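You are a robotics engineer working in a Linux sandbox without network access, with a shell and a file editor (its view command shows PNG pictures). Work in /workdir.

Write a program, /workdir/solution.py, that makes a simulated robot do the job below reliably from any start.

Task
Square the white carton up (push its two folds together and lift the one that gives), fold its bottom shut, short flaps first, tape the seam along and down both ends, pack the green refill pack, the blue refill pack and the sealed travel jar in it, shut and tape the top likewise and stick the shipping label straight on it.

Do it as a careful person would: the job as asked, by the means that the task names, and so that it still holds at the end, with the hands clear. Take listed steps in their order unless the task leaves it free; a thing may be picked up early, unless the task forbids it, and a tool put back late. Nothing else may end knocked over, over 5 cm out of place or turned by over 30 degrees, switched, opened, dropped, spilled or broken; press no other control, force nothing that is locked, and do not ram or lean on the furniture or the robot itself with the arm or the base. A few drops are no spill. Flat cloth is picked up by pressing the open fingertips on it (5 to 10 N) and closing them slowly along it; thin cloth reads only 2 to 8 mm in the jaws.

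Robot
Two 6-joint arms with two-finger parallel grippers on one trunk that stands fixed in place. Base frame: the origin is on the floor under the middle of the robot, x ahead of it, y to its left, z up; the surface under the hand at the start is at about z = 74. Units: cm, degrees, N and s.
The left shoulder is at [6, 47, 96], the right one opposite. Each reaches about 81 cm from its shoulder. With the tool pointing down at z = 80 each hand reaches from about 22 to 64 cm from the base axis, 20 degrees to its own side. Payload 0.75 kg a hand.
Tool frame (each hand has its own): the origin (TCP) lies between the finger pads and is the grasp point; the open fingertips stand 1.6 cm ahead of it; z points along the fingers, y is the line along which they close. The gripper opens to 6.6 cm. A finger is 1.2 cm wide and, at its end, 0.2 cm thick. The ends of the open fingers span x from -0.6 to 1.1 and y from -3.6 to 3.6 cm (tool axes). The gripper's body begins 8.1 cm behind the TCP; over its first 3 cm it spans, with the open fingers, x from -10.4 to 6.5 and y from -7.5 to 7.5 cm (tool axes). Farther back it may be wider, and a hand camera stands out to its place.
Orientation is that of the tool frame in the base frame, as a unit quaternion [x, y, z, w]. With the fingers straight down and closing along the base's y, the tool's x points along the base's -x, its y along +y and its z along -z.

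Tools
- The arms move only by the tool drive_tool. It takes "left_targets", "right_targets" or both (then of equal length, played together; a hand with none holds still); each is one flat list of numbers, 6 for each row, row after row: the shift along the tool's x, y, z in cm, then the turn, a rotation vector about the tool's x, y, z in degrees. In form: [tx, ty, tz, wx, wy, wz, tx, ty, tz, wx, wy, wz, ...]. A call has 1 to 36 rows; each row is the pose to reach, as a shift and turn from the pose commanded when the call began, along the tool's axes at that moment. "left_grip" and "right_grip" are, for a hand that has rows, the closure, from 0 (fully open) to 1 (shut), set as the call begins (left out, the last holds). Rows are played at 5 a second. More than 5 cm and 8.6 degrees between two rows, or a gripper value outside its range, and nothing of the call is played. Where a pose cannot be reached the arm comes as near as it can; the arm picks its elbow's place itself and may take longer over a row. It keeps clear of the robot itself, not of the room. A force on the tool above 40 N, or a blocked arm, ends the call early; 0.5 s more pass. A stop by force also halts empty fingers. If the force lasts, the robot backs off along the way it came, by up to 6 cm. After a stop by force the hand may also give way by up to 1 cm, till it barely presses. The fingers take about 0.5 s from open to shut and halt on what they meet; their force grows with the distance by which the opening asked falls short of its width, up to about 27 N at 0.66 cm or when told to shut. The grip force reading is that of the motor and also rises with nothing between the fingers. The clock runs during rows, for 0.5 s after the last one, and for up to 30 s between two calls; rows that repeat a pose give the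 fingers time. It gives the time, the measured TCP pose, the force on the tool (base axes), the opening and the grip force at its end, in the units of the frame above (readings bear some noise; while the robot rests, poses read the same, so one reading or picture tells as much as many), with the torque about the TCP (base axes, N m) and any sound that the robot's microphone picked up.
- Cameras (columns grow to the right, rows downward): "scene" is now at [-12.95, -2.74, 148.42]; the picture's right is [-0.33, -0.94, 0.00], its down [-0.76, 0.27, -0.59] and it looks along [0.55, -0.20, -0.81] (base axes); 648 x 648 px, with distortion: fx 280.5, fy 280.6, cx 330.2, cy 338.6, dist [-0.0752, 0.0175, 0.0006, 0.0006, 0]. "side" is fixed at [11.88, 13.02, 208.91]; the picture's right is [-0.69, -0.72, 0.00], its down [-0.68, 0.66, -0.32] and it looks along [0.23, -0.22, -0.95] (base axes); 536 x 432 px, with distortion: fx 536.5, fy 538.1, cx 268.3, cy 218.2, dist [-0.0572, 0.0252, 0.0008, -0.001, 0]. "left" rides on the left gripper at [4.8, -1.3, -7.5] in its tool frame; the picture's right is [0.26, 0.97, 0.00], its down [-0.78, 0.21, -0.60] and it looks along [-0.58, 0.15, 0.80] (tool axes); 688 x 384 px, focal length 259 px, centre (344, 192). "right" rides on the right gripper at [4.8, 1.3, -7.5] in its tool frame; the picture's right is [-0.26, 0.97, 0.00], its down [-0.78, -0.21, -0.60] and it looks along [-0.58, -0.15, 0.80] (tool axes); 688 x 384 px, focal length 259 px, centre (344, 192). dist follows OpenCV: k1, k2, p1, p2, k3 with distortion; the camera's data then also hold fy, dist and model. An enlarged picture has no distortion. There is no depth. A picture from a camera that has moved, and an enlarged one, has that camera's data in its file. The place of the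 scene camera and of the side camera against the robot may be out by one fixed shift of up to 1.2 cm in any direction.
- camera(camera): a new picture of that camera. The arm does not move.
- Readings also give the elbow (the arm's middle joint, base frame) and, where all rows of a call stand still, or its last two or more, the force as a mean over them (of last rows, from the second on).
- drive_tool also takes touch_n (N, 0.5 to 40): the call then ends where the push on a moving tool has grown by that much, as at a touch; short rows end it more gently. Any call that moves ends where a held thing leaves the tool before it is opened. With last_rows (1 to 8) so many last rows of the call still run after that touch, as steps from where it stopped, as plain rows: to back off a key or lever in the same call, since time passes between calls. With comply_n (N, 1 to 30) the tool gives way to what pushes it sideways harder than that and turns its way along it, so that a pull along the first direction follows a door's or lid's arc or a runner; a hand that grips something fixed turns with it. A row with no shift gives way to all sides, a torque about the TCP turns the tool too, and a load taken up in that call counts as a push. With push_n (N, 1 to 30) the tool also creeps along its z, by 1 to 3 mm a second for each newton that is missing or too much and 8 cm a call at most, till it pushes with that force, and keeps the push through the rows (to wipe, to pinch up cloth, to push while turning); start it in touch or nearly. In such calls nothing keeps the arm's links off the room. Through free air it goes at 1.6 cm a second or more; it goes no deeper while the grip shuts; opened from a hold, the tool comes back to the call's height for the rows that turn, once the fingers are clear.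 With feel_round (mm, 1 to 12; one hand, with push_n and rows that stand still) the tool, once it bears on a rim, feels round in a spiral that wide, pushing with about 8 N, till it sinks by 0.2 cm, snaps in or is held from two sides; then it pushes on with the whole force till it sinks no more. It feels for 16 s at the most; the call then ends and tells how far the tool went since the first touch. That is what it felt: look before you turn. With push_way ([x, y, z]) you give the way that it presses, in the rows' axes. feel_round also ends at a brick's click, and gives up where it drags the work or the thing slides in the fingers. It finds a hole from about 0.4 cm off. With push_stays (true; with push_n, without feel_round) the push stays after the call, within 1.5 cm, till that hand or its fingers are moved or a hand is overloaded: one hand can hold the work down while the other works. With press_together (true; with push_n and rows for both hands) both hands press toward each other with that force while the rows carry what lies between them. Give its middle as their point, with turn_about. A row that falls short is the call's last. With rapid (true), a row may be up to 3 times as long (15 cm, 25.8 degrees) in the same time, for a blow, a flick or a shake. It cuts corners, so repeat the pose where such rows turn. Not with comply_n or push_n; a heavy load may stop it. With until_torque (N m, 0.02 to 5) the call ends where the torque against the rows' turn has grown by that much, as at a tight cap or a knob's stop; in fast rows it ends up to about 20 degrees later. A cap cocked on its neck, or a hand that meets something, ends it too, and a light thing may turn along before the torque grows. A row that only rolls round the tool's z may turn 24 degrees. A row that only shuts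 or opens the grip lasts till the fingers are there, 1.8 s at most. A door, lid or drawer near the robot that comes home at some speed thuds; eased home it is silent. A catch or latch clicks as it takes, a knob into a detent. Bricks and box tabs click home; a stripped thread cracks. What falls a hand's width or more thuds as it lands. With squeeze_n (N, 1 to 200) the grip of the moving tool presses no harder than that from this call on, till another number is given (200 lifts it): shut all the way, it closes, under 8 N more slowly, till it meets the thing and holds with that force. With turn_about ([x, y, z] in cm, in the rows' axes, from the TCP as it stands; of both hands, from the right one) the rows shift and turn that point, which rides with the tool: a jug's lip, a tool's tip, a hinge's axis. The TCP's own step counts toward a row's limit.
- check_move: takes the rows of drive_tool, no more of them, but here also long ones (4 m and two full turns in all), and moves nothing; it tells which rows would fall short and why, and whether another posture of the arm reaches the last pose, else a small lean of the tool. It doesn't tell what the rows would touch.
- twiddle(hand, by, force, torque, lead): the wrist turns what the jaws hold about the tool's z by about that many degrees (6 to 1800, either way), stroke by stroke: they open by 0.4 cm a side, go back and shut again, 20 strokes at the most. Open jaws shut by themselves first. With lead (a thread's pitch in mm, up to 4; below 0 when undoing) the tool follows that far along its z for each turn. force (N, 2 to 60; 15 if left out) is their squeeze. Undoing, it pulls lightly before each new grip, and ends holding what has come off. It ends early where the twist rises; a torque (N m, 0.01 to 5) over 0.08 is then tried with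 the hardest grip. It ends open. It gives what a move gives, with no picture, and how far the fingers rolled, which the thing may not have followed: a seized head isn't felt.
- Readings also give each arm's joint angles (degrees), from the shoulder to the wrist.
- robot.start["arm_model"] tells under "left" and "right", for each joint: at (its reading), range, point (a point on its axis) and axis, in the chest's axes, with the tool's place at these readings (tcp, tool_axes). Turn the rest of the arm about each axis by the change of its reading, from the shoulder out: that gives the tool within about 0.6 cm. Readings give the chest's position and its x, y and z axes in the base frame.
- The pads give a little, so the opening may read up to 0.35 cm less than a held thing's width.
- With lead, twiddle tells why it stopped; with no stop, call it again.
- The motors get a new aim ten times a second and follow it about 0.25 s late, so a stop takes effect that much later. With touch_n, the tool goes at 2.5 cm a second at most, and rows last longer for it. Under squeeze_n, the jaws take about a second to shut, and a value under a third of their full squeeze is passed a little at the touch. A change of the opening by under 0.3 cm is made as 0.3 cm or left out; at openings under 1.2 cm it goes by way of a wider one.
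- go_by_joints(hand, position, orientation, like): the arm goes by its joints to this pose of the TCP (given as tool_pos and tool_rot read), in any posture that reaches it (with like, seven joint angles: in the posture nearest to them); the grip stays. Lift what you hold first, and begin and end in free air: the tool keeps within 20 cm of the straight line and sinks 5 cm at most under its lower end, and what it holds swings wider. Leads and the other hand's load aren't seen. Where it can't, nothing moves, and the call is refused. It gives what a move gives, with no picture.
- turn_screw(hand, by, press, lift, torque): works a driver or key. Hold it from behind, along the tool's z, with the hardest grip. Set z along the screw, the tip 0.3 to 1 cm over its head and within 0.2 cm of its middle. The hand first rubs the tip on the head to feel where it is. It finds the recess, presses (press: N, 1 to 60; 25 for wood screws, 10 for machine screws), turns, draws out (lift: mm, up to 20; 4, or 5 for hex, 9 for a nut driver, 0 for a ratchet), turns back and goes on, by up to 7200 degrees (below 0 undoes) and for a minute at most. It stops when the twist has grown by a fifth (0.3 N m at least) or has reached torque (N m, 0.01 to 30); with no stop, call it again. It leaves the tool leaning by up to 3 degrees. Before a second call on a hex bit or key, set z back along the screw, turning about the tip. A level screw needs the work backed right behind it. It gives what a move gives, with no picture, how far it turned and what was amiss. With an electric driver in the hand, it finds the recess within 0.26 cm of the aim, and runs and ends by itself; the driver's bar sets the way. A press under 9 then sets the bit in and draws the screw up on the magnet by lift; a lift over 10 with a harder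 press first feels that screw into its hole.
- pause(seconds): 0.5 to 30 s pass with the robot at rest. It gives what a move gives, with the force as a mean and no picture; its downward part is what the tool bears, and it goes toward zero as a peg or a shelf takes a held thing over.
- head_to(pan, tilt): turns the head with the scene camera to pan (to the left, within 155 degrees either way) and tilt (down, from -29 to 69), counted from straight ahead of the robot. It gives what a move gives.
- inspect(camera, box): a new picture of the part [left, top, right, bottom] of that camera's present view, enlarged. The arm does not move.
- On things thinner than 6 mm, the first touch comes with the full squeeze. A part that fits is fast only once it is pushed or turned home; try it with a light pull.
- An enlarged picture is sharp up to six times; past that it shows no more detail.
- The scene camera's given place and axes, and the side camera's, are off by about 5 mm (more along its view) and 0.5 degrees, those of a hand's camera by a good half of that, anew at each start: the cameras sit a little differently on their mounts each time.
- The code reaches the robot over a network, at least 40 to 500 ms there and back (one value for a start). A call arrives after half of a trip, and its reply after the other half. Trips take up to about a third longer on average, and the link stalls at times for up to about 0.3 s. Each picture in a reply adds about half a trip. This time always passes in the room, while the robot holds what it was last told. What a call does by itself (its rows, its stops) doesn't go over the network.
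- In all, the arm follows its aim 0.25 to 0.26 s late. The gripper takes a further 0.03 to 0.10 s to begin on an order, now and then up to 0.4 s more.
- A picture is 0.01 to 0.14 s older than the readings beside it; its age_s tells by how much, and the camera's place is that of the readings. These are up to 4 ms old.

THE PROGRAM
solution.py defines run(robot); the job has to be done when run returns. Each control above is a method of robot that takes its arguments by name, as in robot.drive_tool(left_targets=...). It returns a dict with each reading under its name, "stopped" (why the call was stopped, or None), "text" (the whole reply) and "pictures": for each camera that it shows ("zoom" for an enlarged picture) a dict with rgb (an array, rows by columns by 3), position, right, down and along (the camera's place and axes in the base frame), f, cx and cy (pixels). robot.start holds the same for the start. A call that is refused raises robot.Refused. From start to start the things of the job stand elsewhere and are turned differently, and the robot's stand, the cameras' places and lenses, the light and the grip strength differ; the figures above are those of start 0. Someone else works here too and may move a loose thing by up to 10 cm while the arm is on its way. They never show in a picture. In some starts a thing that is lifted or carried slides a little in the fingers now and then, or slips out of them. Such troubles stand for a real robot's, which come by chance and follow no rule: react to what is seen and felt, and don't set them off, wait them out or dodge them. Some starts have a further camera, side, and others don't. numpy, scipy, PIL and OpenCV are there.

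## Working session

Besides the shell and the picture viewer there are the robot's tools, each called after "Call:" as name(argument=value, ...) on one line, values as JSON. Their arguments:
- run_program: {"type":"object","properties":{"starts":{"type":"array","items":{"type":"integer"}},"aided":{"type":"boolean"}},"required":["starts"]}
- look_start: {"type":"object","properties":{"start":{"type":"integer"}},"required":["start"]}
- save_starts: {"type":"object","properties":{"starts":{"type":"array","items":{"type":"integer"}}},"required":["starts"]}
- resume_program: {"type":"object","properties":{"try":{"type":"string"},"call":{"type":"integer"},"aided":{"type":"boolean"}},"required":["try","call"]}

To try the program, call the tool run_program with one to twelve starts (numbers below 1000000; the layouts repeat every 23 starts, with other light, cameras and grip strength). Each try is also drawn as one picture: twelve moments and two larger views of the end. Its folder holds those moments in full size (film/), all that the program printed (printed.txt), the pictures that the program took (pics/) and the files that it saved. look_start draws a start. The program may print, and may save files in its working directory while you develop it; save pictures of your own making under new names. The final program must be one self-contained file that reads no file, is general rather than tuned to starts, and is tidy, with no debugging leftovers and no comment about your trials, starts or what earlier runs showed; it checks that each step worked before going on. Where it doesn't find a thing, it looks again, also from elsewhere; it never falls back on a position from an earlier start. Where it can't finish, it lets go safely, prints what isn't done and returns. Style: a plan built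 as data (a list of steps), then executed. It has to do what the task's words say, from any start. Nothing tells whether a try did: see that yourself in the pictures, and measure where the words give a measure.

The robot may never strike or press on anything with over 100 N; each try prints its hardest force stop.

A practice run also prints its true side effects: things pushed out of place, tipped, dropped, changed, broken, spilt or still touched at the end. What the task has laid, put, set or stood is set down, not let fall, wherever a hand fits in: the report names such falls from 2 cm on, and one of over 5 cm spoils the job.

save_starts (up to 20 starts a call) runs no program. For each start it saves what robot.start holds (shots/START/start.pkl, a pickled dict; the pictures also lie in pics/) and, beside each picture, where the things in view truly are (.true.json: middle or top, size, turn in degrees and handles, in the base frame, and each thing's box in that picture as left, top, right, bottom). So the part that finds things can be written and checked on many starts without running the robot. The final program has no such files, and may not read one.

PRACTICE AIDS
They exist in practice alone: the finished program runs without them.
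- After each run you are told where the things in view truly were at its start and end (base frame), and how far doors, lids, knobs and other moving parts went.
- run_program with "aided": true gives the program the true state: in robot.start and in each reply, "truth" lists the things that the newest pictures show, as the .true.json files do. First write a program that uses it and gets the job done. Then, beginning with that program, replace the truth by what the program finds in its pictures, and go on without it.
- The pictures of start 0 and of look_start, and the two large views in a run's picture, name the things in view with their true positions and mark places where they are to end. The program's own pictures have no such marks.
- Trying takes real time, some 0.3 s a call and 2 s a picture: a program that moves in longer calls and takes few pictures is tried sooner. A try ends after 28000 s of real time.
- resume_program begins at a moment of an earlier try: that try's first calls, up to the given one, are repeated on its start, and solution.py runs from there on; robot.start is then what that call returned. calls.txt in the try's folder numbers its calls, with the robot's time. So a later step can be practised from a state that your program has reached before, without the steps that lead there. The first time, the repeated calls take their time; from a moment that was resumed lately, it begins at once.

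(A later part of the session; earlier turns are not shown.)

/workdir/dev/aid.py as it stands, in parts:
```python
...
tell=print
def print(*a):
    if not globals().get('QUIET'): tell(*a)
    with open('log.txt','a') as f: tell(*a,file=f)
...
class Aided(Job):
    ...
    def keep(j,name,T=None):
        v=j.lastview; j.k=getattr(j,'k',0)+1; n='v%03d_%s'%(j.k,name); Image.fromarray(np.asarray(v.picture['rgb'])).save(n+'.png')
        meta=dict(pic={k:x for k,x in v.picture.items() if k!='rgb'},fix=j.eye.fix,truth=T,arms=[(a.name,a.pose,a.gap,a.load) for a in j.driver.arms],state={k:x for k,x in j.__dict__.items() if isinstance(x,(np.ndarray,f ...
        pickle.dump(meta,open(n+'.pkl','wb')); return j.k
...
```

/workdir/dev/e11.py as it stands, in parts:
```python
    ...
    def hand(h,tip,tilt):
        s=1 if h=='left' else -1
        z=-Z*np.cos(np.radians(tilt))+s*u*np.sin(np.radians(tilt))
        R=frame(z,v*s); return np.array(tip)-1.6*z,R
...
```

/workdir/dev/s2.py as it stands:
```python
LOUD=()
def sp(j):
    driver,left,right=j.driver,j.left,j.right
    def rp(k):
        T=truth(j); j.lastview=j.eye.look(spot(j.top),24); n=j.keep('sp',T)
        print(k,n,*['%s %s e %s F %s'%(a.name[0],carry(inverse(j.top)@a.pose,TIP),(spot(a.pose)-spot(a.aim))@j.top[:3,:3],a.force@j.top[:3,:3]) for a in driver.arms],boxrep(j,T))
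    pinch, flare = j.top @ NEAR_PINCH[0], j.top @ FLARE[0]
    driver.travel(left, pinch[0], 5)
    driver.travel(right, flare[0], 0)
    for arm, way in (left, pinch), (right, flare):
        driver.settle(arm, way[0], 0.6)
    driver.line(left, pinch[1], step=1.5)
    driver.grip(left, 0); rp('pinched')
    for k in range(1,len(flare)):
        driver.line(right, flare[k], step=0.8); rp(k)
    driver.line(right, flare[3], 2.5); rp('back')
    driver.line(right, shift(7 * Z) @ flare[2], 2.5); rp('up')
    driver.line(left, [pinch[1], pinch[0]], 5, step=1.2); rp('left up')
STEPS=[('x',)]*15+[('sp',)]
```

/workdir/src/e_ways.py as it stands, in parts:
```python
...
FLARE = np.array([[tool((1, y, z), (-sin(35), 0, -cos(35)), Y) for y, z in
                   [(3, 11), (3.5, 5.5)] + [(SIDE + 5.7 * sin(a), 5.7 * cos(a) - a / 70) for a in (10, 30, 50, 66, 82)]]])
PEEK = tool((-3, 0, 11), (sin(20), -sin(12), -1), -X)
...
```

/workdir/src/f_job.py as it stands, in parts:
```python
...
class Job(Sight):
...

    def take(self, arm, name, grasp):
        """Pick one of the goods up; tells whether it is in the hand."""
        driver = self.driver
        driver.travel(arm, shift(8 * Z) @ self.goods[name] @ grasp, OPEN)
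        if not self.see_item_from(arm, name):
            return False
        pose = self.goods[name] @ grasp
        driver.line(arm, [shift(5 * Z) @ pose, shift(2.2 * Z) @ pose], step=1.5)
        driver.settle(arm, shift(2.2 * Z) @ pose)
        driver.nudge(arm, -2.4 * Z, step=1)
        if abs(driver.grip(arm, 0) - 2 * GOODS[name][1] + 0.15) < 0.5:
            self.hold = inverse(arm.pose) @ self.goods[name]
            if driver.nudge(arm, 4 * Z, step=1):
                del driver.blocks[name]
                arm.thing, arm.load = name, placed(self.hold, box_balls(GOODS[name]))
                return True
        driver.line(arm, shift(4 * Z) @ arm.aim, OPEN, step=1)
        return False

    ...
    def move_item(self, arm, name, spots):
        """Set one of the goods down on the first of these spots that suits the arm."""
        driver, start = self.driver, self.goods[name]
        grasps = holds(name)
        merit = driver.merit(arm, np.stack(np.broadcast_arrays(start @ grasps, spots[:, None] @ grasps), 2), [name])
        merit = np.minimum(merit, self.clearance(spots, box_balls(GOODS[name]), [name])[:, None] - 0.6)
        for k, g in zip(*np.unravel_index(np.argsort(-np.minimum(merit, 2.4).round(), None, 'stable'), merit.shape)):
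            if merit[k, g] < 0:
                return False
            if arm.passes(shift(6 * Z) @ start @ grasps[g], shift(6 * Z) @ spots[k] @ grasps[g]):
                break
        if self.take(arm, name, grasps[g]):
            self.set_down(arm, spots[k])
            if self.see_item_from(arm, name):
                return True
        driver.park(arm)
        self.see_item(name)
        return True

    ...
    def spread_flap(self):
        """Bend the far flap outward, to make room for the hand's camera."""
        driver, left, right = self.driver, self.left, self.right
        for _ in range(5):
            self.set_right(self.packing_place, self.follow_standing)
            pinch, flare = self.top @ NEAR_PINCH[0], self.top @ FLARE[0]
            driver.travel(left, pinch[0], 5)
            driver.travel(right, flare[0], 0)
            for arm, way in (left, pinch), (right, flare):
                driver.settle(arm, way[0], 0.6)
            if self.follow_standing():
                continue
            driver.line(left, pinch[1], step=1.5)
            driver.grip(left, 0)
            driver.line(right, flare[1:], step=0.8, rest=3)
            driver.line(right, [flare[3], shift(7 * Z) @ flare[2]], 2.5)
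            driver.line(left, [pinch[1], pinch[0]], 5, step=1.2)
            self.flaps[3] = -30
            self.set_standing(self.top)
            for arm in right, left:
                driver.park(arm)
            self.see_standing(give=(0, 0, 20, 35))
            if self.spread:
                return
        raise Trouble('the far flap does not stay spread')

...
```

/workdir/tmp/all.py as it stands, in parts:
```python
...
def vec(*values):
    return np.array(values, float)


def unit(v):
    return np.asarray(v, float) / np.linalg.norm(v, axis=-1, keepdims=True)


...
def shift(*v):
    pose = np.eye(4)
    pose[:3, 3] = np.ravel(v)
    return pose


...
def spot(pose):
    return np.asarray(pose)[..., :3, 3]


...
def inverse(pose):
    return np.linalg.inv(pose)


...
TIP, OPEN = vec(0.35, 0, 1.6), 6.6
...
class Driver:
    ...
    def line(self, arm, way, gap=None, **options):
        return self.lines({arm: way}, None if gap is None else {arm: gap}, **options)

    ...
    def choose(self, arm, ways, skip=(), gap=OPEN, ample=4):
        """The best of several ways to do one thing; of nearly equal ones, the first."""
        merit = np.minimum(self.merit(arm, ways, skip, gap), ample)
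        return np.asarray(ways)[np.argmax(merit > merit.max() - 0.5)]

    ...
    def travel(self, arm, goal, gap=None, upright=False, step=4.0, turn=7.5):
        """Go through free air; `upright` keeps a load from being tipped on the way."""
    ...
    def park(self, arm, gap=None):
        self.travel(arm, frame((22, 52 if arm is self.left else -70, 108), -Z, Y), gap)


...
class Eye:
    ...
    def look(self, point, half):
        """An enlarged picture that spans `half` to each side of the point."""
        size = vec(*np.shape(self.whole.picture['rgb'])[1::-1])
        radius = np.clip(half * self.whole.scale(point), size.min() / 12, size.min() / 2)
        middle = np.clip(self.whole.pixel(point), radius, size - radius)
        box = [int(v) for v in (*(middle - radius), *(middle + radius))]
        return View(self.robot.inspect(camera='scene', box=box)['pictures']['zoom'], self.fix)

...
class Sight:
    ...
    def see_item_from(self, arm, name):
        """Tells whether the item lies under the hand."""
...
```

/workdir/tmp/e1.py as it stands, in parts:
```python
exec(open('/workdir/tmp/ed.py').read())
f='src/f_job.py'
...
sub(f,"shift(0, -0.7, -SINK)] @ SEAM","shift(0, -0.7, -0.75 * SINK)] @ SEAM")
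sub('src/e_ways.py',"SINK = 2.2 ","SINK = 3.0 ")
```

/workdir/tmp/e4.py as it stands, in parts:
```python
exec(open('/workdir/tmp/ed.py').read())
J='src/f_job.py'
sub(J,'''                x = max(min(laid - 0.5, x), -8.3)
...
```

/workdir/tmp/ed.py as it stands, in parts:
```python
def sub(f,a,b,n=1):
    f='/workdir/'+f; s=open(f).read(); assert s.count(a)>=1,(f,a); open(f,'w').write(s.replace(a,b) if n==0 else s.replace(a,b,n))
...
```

View /workdir/tmp/m.png

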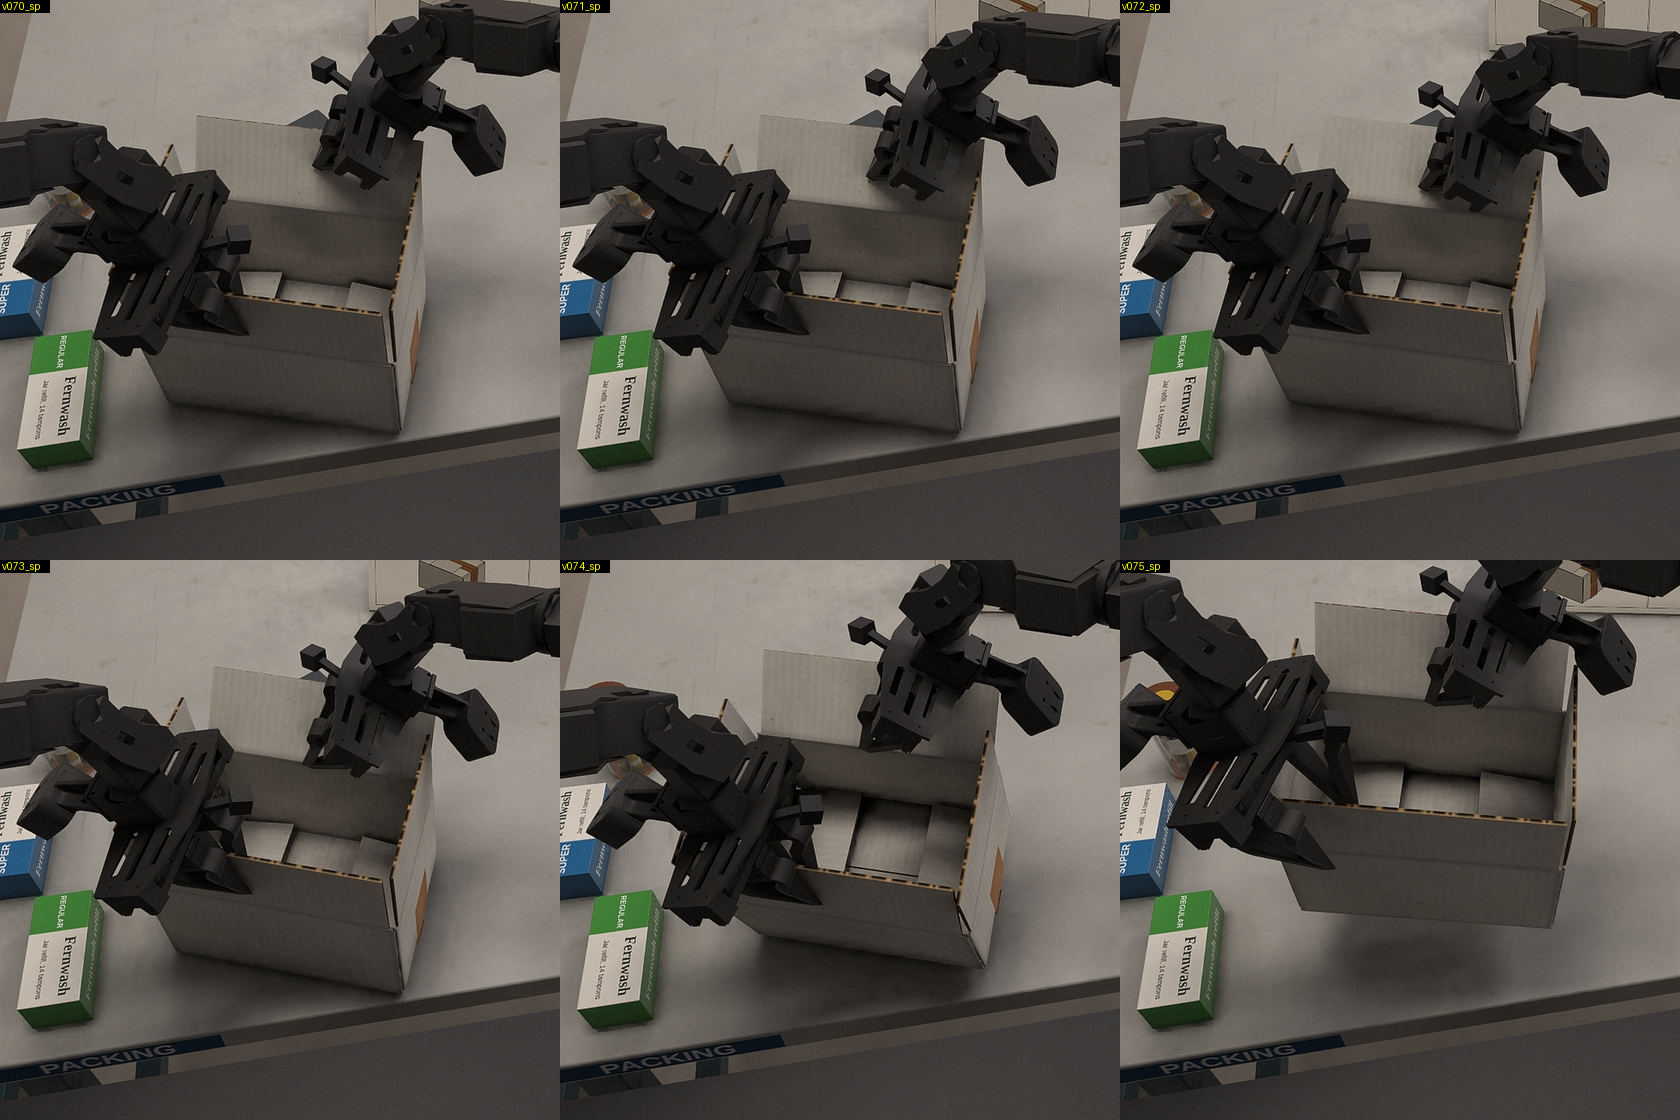

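```bash
cd /workdir; python3 - <<'EOF'
s=open('dev/s2.py').read()
s=s.replace("        driver.line(right, flare[k], step=0.8); rp(k)","        driver.line(right, shift(0.8 * spot(right.lag) * (X + Y)) @ flare[k], step=0.8); rp(k)")
s=s.replace("j.lastview=j.eye.look(spot(j.top),24); n=j.keep('sp',T)","n=0")
s=s.replace("LOUD=()","LOUD=()\nQUIET=1").replace("        print(k,n","        tell(k,n")
open('dev/s2.py','w').write(s)
exec(open('/workdir/tmp/ed.py').read())
sub('src/e_ways.py','for a in (10, 30, 50, 66, 82)]','for a in (8, 20, 35, 50, 66, 82)]')
EOF
./dv.sh dev/s2.py 158_start1225 15
```

```text
158_start1225 call 375
```

Call:
resume_program(try="158_start1225", call=375, aided=true)

```text
start 1225: the program ran to its end; ended at 839 s after 25 calls; force stops 0; side effects: none; picture: runs/162_start1225/film.png
truly, at the start (base frame, cm): refill pack middle [32.7, -15.0, 76.0], turned -104.0 degrees; white carton inside top [48.2, -18.2, 81.8], turned -92.0 degrees; refill pack middle [31.2, -0.3, 76.0], turned -91.0 degrees; sealed travel jar middle [32.5, 17.5, 79.1], turned 90.0 degrees; shipping label middle [52.8, 2.6, 81.5], turned -59.0 degrees; white carton back bottom flap middle [43.1, -33.0, 75.1], turned to 0.0 degrees (shut 90.0, open 0.0); white carton front bottom flap middle [43.8, -18.0, 74.2], turned to 0.0 degrees (shut 90.0, open 0.0); white carton left bottom flap middle [44.3, -14.5, 74.8], turned to 0.0 degrees (shut 90.0, open 0.0); white carton back wall middle [53.0, -33.4, 75.1], turned to 178.0 degrees (shut 90.0, open 0.0); label feeder middle [55.0, 3.9, 77.7], turned -59.0 degrees; white carton left wall middle [53.8, -14.9, 74.8], turned to 2.0 degrees (shut 90.0, open 0.0); white carton back top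 flap middle [62.9, -33.8, 75.1], turned to 0.0 degrees (shut 90.0, open 0.0); white carton front top flap middle [63.5, -18.9, 74.2], turned to 0.0 degrees (shut 90.0, open 0.0); white carton left top flap middle [63.3, -15.3, 74.8], turned to 0.0 degrees (shut 90.0, open 0.0)
truly, at the end (base frame, cm): white carton middle [43.8, 3.3, 80.2], turned -110.0 degrees; refill pack middle [33.8, 27.7, 76.0], turned 180.0 degrees; white carton inside top [36.5, 5.9, 74.8], turned -110.0 degrees; refill pack middle [48.3, 33.8, 76.0], turned -1.0 degrees; sealed travel jar middle [60.0, 30.1, 79.1], turned 91.0 degrees; shipping label middle [52.8, 2.6, 81.5], turned -59.0 degrees; white carton back top flap middle [29.1, 8.1, 90.1], turned to -1.1 degrees (shut 90.0, open 0.0); white carton front top flap middle [46.0, 2.5, 89.3], turned to -39.5 degrees (shut 90.0, open 0.0); white carton right top flap middle [32.7, -4.8, 89.7], turned to -0.3 degrees (shut 90.0, open 0.0); white carton left top flap middle [40.2, 16.2, 89.7], turned to 0.9 degrees (shut 90.0, open 0.0); white carton back wall middle [29.2, 8.1, 80.2], turned to 91.6 degrees (shut 90.0, open 0.0); white carton right wall middle [32.7, -4.8, 80.2], turned to 88.4 degrees (shut 90.0, open 0.0); white carton left wall middle [40.2, 16.2, 80.2], turned to 88.4 degrees (shut 90.0, open 0.0); label feeder middle [55.0, 3.9, 77.7], turned -59.0 degrees; white carton back bottom flap middle [32.7, 6.8, 74.2], turned to 90.6 degrees (shut 90.0, open 0.0); white carton front bottom flap middle [40.2, 4.6, 74.2], turned to 90.6 degrees (shut 90.0, open 0.0)
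truly, parts that move: white carton back bottom flap turns from 90 (shut) to 0 (open) degrees: 0 at the start, 0 to 90.7 on the way, 90.6 at the end; white carton front bottom flap turns from 90 (shut) to 0 (open) degrees: 0 at the start, 0 to 90.7 on the way, 90.6 at the end; white carton left bottom flap turns from 90 (shut) to 0 (open) degrees: 0 at the start, 0 to 99.1 on the way, 97.8 at the end; white carton back wall turns from 90 (shut) to 0 (open) degrees: 178 at the start, 91.6 to 178 on the way, 91.6 at the end; white carton left wall turns from 90 (shut) to 0 (open) degrees: 2 at the start, 2 to 88.4 on the way, 88.4 at the end; white carton back top flap turns from 90 (shut) to 0 (open) degrees: 0 at the start, -1.7 to 1.4 on the way, -1.1 at the end; white carton front top flap turns from 90 (shut) to 0 (open) degrees: 0 at the start, -90.3 to 0 on the way, -39.5 at the end; white carton left top flap turns from 90 (shut) to 0 (open) degrees: 0 at the start, 0 to 0.9 on the way, 0.9 at the end
pinched 0 l [-0.8 -7.7  2. ] e [0.2 0.  0.5] F [-1.8 -4.2  1.9] r [ 1.   2.9 10.8] e [ 0.  -0.1 -0.2] F [ 5.8 -1.9  0.7]  || box [-0.3  0.2  0. ] y-0 t0 btf=0 ftf=0
1 0 l [-0.8 -7.6  2. ] e [0.2 0.  0.5] F [-1.1 -3.9  3.4] r [0.9 3.4 5.8] e [-0.1 -0.2  0.3] F [-0.5  0.5  4.3]  || box [-0.3  0.2  0. ] y-0 t0 btf=0 ftf=0
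2 0 l [-1.  -7.3  2. ] e [0.  0.3 0.5] F [-0.   1.5  3.9] r [0.7 6.9 5.3] e [-0.3 -1.7 -0.2] F [13.2 -9.1 -0.1]  || box [-0.6  0.5 -0. ] y0 t0 btf=-1 ftf=-7
3 0 l [-1.1 -7.2  2. ] e [-0.1  0.4  0.5] F [0.8 1.4 3.8] r [0.5 8.4 5. ] e [-0.7 -2.5 -0. ] F [ 11.9 -10.9   0.9]  || box [-0.8  0.6 -0. ] y1 t0 btf=-1 ftf=-18
4 0 l [-1.1 -7.2  2. ] e [-0.1  0.4  0.5] F [0.4 1.8 4.8] r [ 0.6 10.1  4.2] e [-1.  -2.8  0.1] F [ 11.  -12.3   1.7]  || box [-0.8  0.6 -0. ] y1 t0 btf=-1 ftf=-32
5 0 l [-1.1 -7.2  2. ] e [-0.1  0.5  0.5] F [0.1 1.6 3.6] r [ 0.6 11.1  3.4] e [-1.3 -3.1  0.5] F [  8.9 -11.1   5.9]  || box [-0.8  0.6  0. ] y1 t0 btf=-1 ftf=-47
6 0 l [-1.1 -7.2  2. ] e [-0.1  0.5  0.5] F [0.  0.8 4.4] r [ 0.6 12.4  1.8] e [-1.4 -2.9  0.4] F [  9.2 -10.3   6.5]  || box [-0.8  0.7 -0. ] y1 t0 btf=-1 ftf=-73
7 0 l [-1.1 -7.1  2. ] e [-0.1  0.5  0.5] F [0.5 2.4 2.9] r [ 1.1 14.2  0.5] e [-1.  -1.4  0.9] F [-3.7 -0.2  7.1]  || box [-0.8  0.7 -0. ] y1 t0 btf=-1 ftf=-90
back 0 l [-1.  -7.3  2. ] e [0.  0.3 0.5] F [-0.2  0.2  6. ] r [ 1.8 12.9  4.6] e [ 0.8  3.2 -0.5] F [-10.9  10.1   2.5]  || box [-0.5  0.5 -0. ] y-0 t0 btf=-1 ftf=-55
up 0 l [-0.9 -7.3  2. ] e [0.  0.3 0.5] F [-0.8  0.5  6.3] r [ 1.2  8.6 10.5] e [ 0.2  0.1 -2. ] F [-2.2  1.1 -6.7]  || box [-0.5  0.5 -0. ] y-0 t0 btf=-1 ftf=-39
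left up 0 l [-1.2 -7.7 10.1] e [-0.2 -0.  -0.9] F [ 0.5  1.2 -6.3] r [ 1.2  8.6 10.6] e [ 0.2  0.1 -1.9] F [-2.6  0.4 -5.6]  || box [-0.5  0.5 -0. ] y-0 t0 btf=-1 ftf=-39
```

```bash
cd /workdir; cat > tmp/e1.py <<'EOF'
exec(open('/workdir/tmp/ed.py').read())
f='src/f_job.py'
sub(f,'''            driver.line(right, flare[1:], step=0.8, rest=3)
            driver.line(right, [flare[3], shift(7 * Z) @ flare[2]], 2.5)
''','''            for pose in flare[1:]:
                driver.line(right, shift(spot(right.lag) * vec(0.7, 0.7, 0)) @ pose, step=0.8, rest=2)
            driver.line(right, [flare[4], shift(7 * Z) @ flare[2]], 2.5)
''')
EOF
python3 tmp/e1.py; awk '/^#1 /{p=1} /^#16/{p=1} p{print} /^#2 /{p=0} /^#19/{p=0}' runs/158_start1234/log.txt | cut -c1-190; grep -h "stuck" runs/158*/log.txt | cut -c1-150; grep -h "lowered" runs/15[458]*/log.txt | awk '{print $3}' | sort | uniq -c
```

```text
#1 survey done: call 79 t=144 cpu 27 margin 0.0 rss 356
   v3 hand green pack (45.8 20.6 76.0 y-44) -> (46.0 21.2 76.0 y-44) q 0.79
   [87 drive_tool] row 6 (left hand): the held thing left the tool; the commanded pose is []
TROUBLE 2 clear_goods () Trouble('the green pack has slipped out of the hand') [('travel', 450), ('play', 2526), ('play', 320)] call 87
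   at l tip [56.5 30.4 78.6] err [ 0. -0.  0.] F [-10.4   3.   -0.6] w 0.0 ease 5.3
   at r tip [ 21.7 -70.1 106.2] err [ 0.  -0.1 -0. ] F [-1.1  0.1 -0.8] w 0.0 ease 8.3
Could not make room for the carton: the green pack has slipped out of the hand.
   withdrawn right
   moved green pack (46.0 21.2 76.0 y-44) (52.0 26.1 76.0 y-23)
   withdrawn left
   v5 lying (38.5 -20.0 74.0 y-82) sh 3 q 0.70 
   v6 hand jar (32.6 18.6 79.1 y0) -> (32.5 19.1 79.1 y0) q 0.87
   v7 hand jar (60.0 33.2 79.1 y0) -> (59.4 33.6 79.1 y0) q 0.87
   v8 hand blue pack (35.5 3.6 76.0 y-94) -> (36.1 3.9 76.0 y-94) q 0.83
   v9 hand blue pack (39.0 33.2 76.0 y0) -> (38.7 33.7 76.0 y-0) q 0.78
#2 clear_goods done: call 125 t=250 cpu 4 margin 0.0 rss 356
#16 spread_flap done: call 383 t=865 cpu 4 margin 2.5 rss 394
   v69 hand green pack (52.0 26.1 76.0 y-23) -> (52.7 26.6 76.0 y-24) q 0.73
   v70 hand green pack (52.5 25.2 76.0 y0) -> (53.9 25.7 76.0 y2) q 0.60
   v71 hand green pack (53.9 25.7 76.0 y2) -> (55.7 25.8 76.0 y1) q 0.46
   v72 top (30.6 4.3 86.3 y-86) sh 90 [  2.   0.  -2. -32.] q 0.35 true (30.2 4.5 y-88) z 86.2 tilt 0 sh 88 btf=0 ftf=-44 ltf=0 rtf=0
   lowered in 5 calls, off [ 0.2  0.2 -0.2] aside [ 0. -0. -0.] F [-2.2  1.4  7.9]
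   v73 green pack q 0.70 (-6.7 -1.5 -9.6 y96) inside True true [-6.6 -2.3 -9.6] y-83 t0 || box [ 0.2 -1.  -0. ] y2 t0 btf=0 ftf=-44
#17 pack done: call 422 t=936 cpu 6 margin 2.5 rss 394
   v74 hand blue pack (38.7 33.7 76.0 y-0) -> (38.7 33.7 76.0 y0) q 0.89
   v75 top (30.3 3.9 86.3 y-82) sh 90 [  2.   0.  -2. -32.] q 0.37 true (29.7 4.1 y-84) z 86.2 tilt 0 sh 88 btf=0 ftf=-44 ltf=0 rtf=0
   v76 top (30.3 3.9 86.3 y-82) sh 90 [  2.   0.  -2. -32.] q 0.35 true (29.7 4.1 y-84) z 86.2 tilt 0 sh 88 btf=0 ftf=-44 ltf=0 rtf=0
   lowered in 3 calls, off [ 0.2  0.2 -0. ] aside [ 0. -0.  0.] F [-3.9  5.7 11.9]
   v77 blue pack q 0.89 (6.5 1.0 -9.6 y93) inside True true [ 6.5  0.9 -9.6] y-87 t0 | [-6.9 -1.4 -9.6] y-87 t0 || box [-0.  -0.4 -0. ] y-2 t0 btf=0 ftf=-44
#18 pack done: call 446 t=985 cpu 9 margin 2.5 rss 394
   v78 top (30.3 3.7 86.3 y-81) sh 90 [  2.   0.  -2. -32.] q 0.41 true (29.9 3.9 y-84) z 86.2 tilt 0 sh 88 btf=0 ftf=-44 ltf=0 rtf=0
   v79 green pack q 0.82 (-7.2 -0.9 -9.6 y92) inside True true [ 6.3  0.9 -9.6] y-88 t0 | [-7.1 -1.2 -9.6] y-88 t0 || box [-0.2 -0.3 -0. ] y-2 t0 btf=0 ftf=-44
   v80 blue pack q 0.89 (6.2 1.0 -9.6 y92) inside True true [ 6.3  0.9 -9.6] y-88 t0 | [-7.1 -1.2 -9.6] y-88 t0 || box [-0.2 -0.3 -0. ] y-2 t0 btf=0 ftf=-44
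   v81 hand jar (59.4 33.6 79.1 y0) -> (60.0 34.4 79.1 y0) q 0.89
   v82 top (30.4 3.8 86.3 y-82) sh 90 [  2.   0.  -2. -32.] q 0.38 true (29.9 3.9 y-84) z 86.2 tilt 0 sh 88 btf=0 ftf=-44 ltf=0 rtf=0
   lowered in 3 calls, off [0.1 0.2 0.1] aside [0. 0. 0.] F [-0.5 -0.7 10. ]
   v83 jar q 0.71 (-0.7 2.0 -6.5 y90) inside True true [ 6.4  0.8 -9.6] y-87 t0 | [-0.6  1.8 -6.8] y5 t0 | [-7.1 -1.4 -9.6] y-87 t0 || box [-0.2 -0.4 -0. ] y-2 t0 btf=0 ftf=-44
#19 pack done: call 474 t=1034 cpu 8 margin 2.5 rss 394
   v139 stuck (-0.1 2.7 0.3 y-1) q 0.86 true [-0.   2.6  0.2] yaw -1.2 tilt 1 z [86.4, 86.5]
   v136 stuck (0.2 3.1 0.3 y1) q 0.87 true [0.4 3.4 0.2] yaw 0.7 tilt 1 z [86.4, 86.5]
   v147 stuck (-0.0 2.5 0.3 y0) q 0.86 true [0.3 2.4 0.2] yaw -0.8 tilt 1 z [86.4, 86.5]
   v143 stuck (-0.1 2.7 0.3 y-1) q 0.86 true [-0.3  2.6  0.2] yaw -0.1 tilt 1 z [86.4, 86.5]
   v139 stuck (0.1 2.5 0.3 y-0) q 0.86 true [0.1 3.1 0.1] yaw -0.9 tilt 1 z [86.4, 86.5]
   v142 stuck (0.1 2.9 0.3 y0) q 0.88 true [-0.2  2.8  0.2] yaw 0.5 tilt 0 z [86.4, 86.5]
   v131 stuck (0.5 2.6 0.3 y-0) q 0.86 true [0.1 2.6 0.2] yaw 0.9 tilt 0 z [86.4, 86.5]
   v139 stuck (0.3 2.7 0.3 y-1) q 0.92 true [0.4 3.1 0.2] yaw -0.1 tilt 1 z [86.4, 86.5]
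   v134 stuck (0.1 2.8 0.3 y-0) q 0.87 true [0.2 3.3 0.1] yaw -0.2 tilt 1 z [86.4, 86.5]
     46 3
     29 4
      2 5
      1 6
```

```bash
cd /workdir; python3 mont.py tmp/m.png 2 384 runs/158_start1234/v069_hand.png runs/158_start1234/v07[01]_hand.png runs/158_start1234/v073_peek.png; sed -n 20,52p src/d_model.py; grep -h " hand .* pack\| hand jar" runs/15[458]*/log.txt | awk '{print $NF}' | sort | head -20 | tr '\n' ' '
```

```text
(1376, 768)


def box_balls(half, middle=(0, 0, 0)):
    """Small balls all over a box."""
    grid = product(*[np.linspace(-h, h, 2 + int(h / 2.5)) for h in half])
    return np.array([(*(np.array(point) + middle), 0.3) for point in grid])


def placed(pose, balls):
    points = carry(pose, balls[:, :3])
    return np.concatenate([points, np.broadcast_to(balls[:, 3:], points.shape[:-1] + (1,))], -1)


def pack_model(colour):
    return np.concatenate([outline(rectangle(*GOODS['green pack'])),
                           patch((-5.4, -4, -2.3), (-2.2, -1.2, 1.2, 2.2), 2, colour, 2),
                           patch((-1.4, 0.5, 3, 5.4), (-2.3, 0, 2.3), 2, LIGHT)])


GOODS_COLOURS = {'green pack': GREEN, 'blue pack': BLUE, 'jar': YELLOW}
GOODS_MODELS = {
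    'green pack': pack_model(GREEN), 'blue pack': pack_model(BLUE),
    'jar': np.concatenate([ring(0, 0, 5.1, 0.4, YELLOW, 2), ring(0, 0, 5.1, 1.05, YELLOW, 2), ring(0, 0, 5.1, 1.3, EDGE),
                           ring(0, 0, 5.1, 1.8, TAN), ring(0, 0, 5.1, 2.85, EDGE, 0.5)])}
LABEL_MODEL = np.concatenate([outline(rectangle(*LABEL)), patch(np.linspace(-5.3, 5.3, 8), (-3.5, 3.5), 0, LIGHT, 1.5),
                              patch(np.linspace(-3, 6.4, 8), (-4.5, 4.5), 0, DARK, 1.5),
                              patch([6.4], (-3, -1, 1, 3), 0, DARK, 1.5)])
HANGING_LABEL = [(-5.5, 0.65), (-2.15, -1.05), (3.7, -5.9)]
HANGING_LABEL_MODEL = outline([(x, s * LABEL[1], z) for s in (1, -1) for x, z in HANGING_LABEL[::s]])
STUCK_LABEL_MODEL = np.concatenate([outline(rectangle(*LABEL)), patch(np.linspace(-5.2, 5.2, 8), (-3.4,), 0, LIGHT),
                                    patch(np.linspace(-4.2, 4.2, 8), (-1.8, 0, 1.8), 0, BUSY, 0.5)])
SHUT_MODEL = np.concatenate([outline(rectangle(END + 0.1, SIDE + 0.15, 0.15)),
                             *[stroke((x, -SIDE, 0), (x, -SIDE, -11), 10) for x in (-END - 0.15, END + 0.15)]])
0.15 0.27 0.30 0.42 0.46 0.56 0.59 0.60 0.61 0.61 0.62 0.62 0.63 0.63 0.64 0.64 0.65 0.65 0.65 0.66 
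```

View /workdir/tmp/m.png

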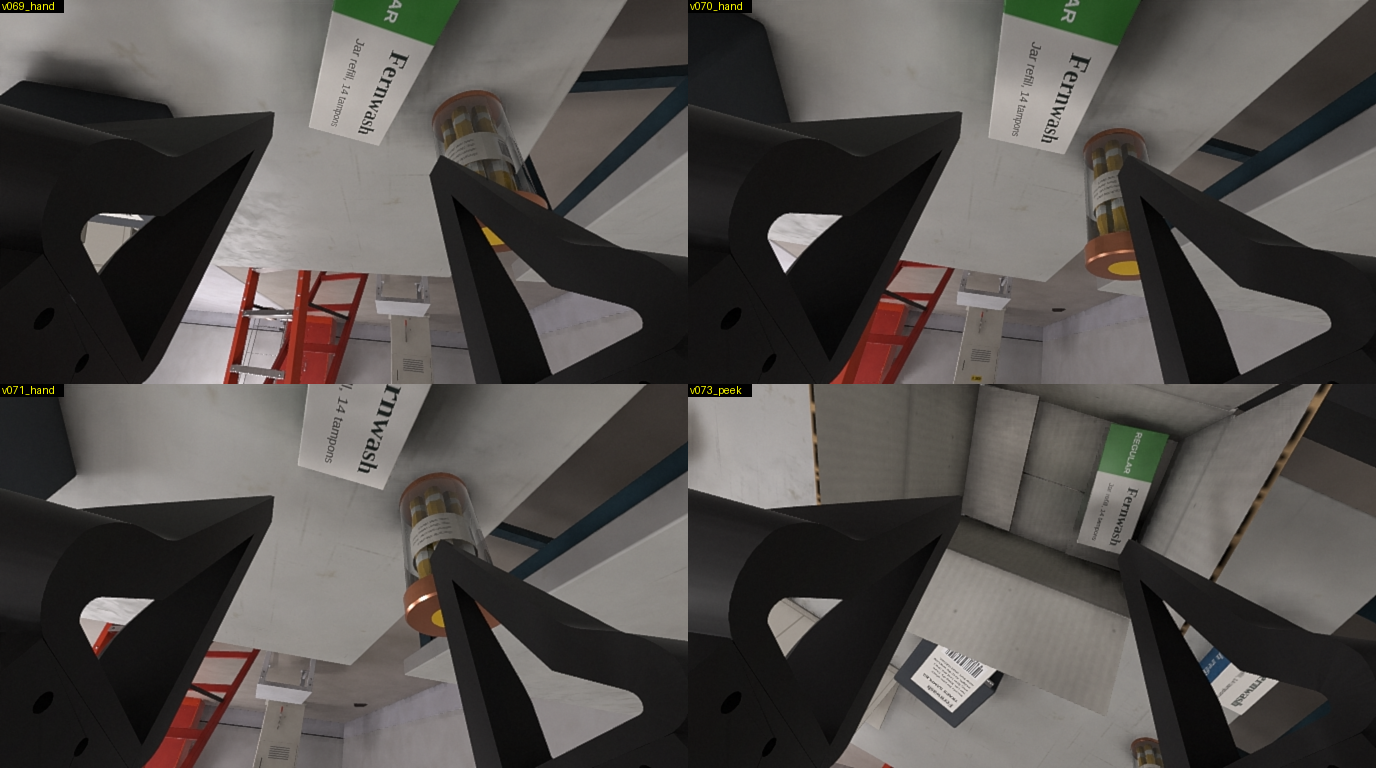

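```bash
cd /workdir; cat > tmp/e1.py <<'EOF'
exec(open('/workdir/tmp/ed.py').read())
f='src/f_job.py'
sub(f,'''    def take(self, arm, name, grasp):
        """Pick one of the goods up; tells whether it is in the hand."""
        driver = self.driver
        driver.travel(arm, shift(8 * Z) @ self.goods[name] @ grasp, OPEN)
        if not self.see_item_from(arm, name):
''','''    def hover(self, arm, name, grasp):
        """Bring the open hand over one of the goods, so far back that its camera sees it; tells whether it does."""
        above = shift(8 * Z) @ self.goods[name] @ grasp
        back = unit(above[:3, 0] * (X + Y)) * np.clip(spot(inverse(above) @ self.goods[name])[0] - 1, 0, 4)
        ways = [[shift(share * back) @ above] for share in (1, 0.5, 0)]
        self.driver.travel(arm, self.driver.choose(arm, ways, ample=1.8)[0], OPEN)
        return self.see_item_from(arm, name)

    def take(self, arm, name, grasp):
        """Pick one of the goods up; tells whether it is in the hand."""
        driver = self.driver
        if not self.hover(arm, name, grasp):
''')
sub(f,'''            if self.see_item_from(arm, name):
                return True
        driver.park(arm)''','''            if self.hover(arm, name, grasps[g]):
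                return True
        driver.park(arm)''')
sub(f,"driver.line(arm, [shift(5 * Z) @ pose, shift(2.2 * Z) @ pose], step=1.5)","driver.line(arm, [shift(6 * Z) @ pose, shift(2.2 * Z) @ pose], step=1.5)")
EOF
python3 tmp/e1.py; cat dry.sh; time ./dry.sh tmp/t5.py 260 > tmp/dry.out 2>&1; grep -c . tmp/o0 tmp/o1; grep '!!' tmp/o0 tmp/o1 | cut -c1-250; tail -5 tmp/o0 | cut -c1-250
```

```text
#!/bin/bash
export OMP_NUM_THREADS=1 OPENBLAS_NUM_THREADS=1; python3 ${1:-tmp/t.py} 0 > tmp/o0 2>&1 & python3 ${1:-tmp/t.py} 1 > tmp/o1 2>&1; wait
if grep -q Traceback tmp/o0 tmp/o1; then grep -A30 Traceback tmp/o0 tmp/o1 -h | grep -v '\^\^' | tail -12 | cut -c1-200; fi; cat tmp/o0 tmp/o1 | grep '^ \?[0-9]' | sort -n | cut -c1-${2:-200}
tmp/o0:12
tmp/o1:11
14 e22 lab(56 14) gun0 roll6 4.6/1.7 3.9/1.7 4.6/1.7 3.9/1.7 closi86 (30.0 -10.0 86.3 y-85) own 1.0 0l:plat0.4,ease0.9@0 r58 5r:ease0.4@0 r59 
16 e25 lab(58 15) gun0 roll6 8.3/1.5 7.2/1.5 8.3/1.5 7.2/1.5 closi93 (33.8 -13.0 93.7 y-90) 0l:ease0.8@0 r58 1r:ease0.9@0 r58; closi86 (32.3 -11.5 86.3 y-90) own 0.8 0l:ease0.4@0 r59 1r:plat0.6,front0.3 5r:ease0.8@0 r58 
18 e23 lab(47 12) gun-24 roll6 3.4/-0.4 2.3/-1.2 3.4/-0.4 2.3/-1.2 squar74 (38.6 -18.0 74.0 y-80) 1r:gun0.5 4r:plat0.7,shR0.6; closi86 (32.6 -11.5 86.3 y-90) 0l:ease0.3@0 r59 1r:plat0.9,front0.5 5r:ease0.5@0 r58 
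20 e23 lab(42 -0) gun-8 roll10 0.2/1.5 1.2/1.5 3.0/1.5 2.9/1.5 squar74 (38.6 -25.0 74.0 y-76) own 0.1 0l:ease0.1@1 r51 4r:plat0.1,front0.3; closi93 (29.6 -13.0 93.7 y-90) own 0.7; packi86 (28.1 0.5 86.3 y-90) own 0.2; closi86 (29.6 -10.0 86.3 y-85) o
22 e25 lab(54 15) gun0 roll10 2.5/1.6 1.7/1.7 4.2/1.6 4.2/1.7 squar74 (35.4 -11.0 74.0 y-85) 4r:plat0.7,front0.7; closi93 (33.9 -13.0 93.7 y-90) 0l:ease0.8@0 r58 1r:ease0.8@0 r58; closi86 (32.4 -11.5 86.3 y-90) own 0.8 0l:ease0.3@0 r59 1r:plat0.7,fro
real	7m6.806s
user	13m5.298s
sys	0m11.309s
```

```bash
cd /workdir; cat src/[a-f]*.py > solution.py; python3 -m py_compile solution.py; cp solution.py tmp/final_0208.py; python3 -m pyflakes solution.py 2>/dev/null | head; head -30 solution.py; grep -n "print(" solution.py
```

```text
"""Square, shut, tape, pack and label a carton with two arms and the scene camera.

Lengths are in cm and angles in degrees; a pose is a 4 x 4 matrix in the base frame.
The job is the list PLAN at the end of this file.
"""
from contextlib import suppress
from itertools import product

import cv2
import numpy as np
from scipy.optimize import least_squares
from scipy.sparse.csgraph import dijkstra
from scipy.spatial.transform import Rotation

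X, Y, Z = np.eye(3)
TABLE = 74.0


class Trouble(Exception):
    """A step did not come out as it should."""


# ---------------------------------------------------------------- geometry

def vec(*values):
    return np.array(values, float)


def unit(v):
    return np.asarray(v, float) / np.linalg.norm(v, axis=-1, keepdims=True)
2453:            print(f'Could not {title}: {trouble}.')
2462:            print('Not done:', '; '.join(title for title, _ in plan[number:]))
2464:    print('The carton is packed, taped and labelled.')
```

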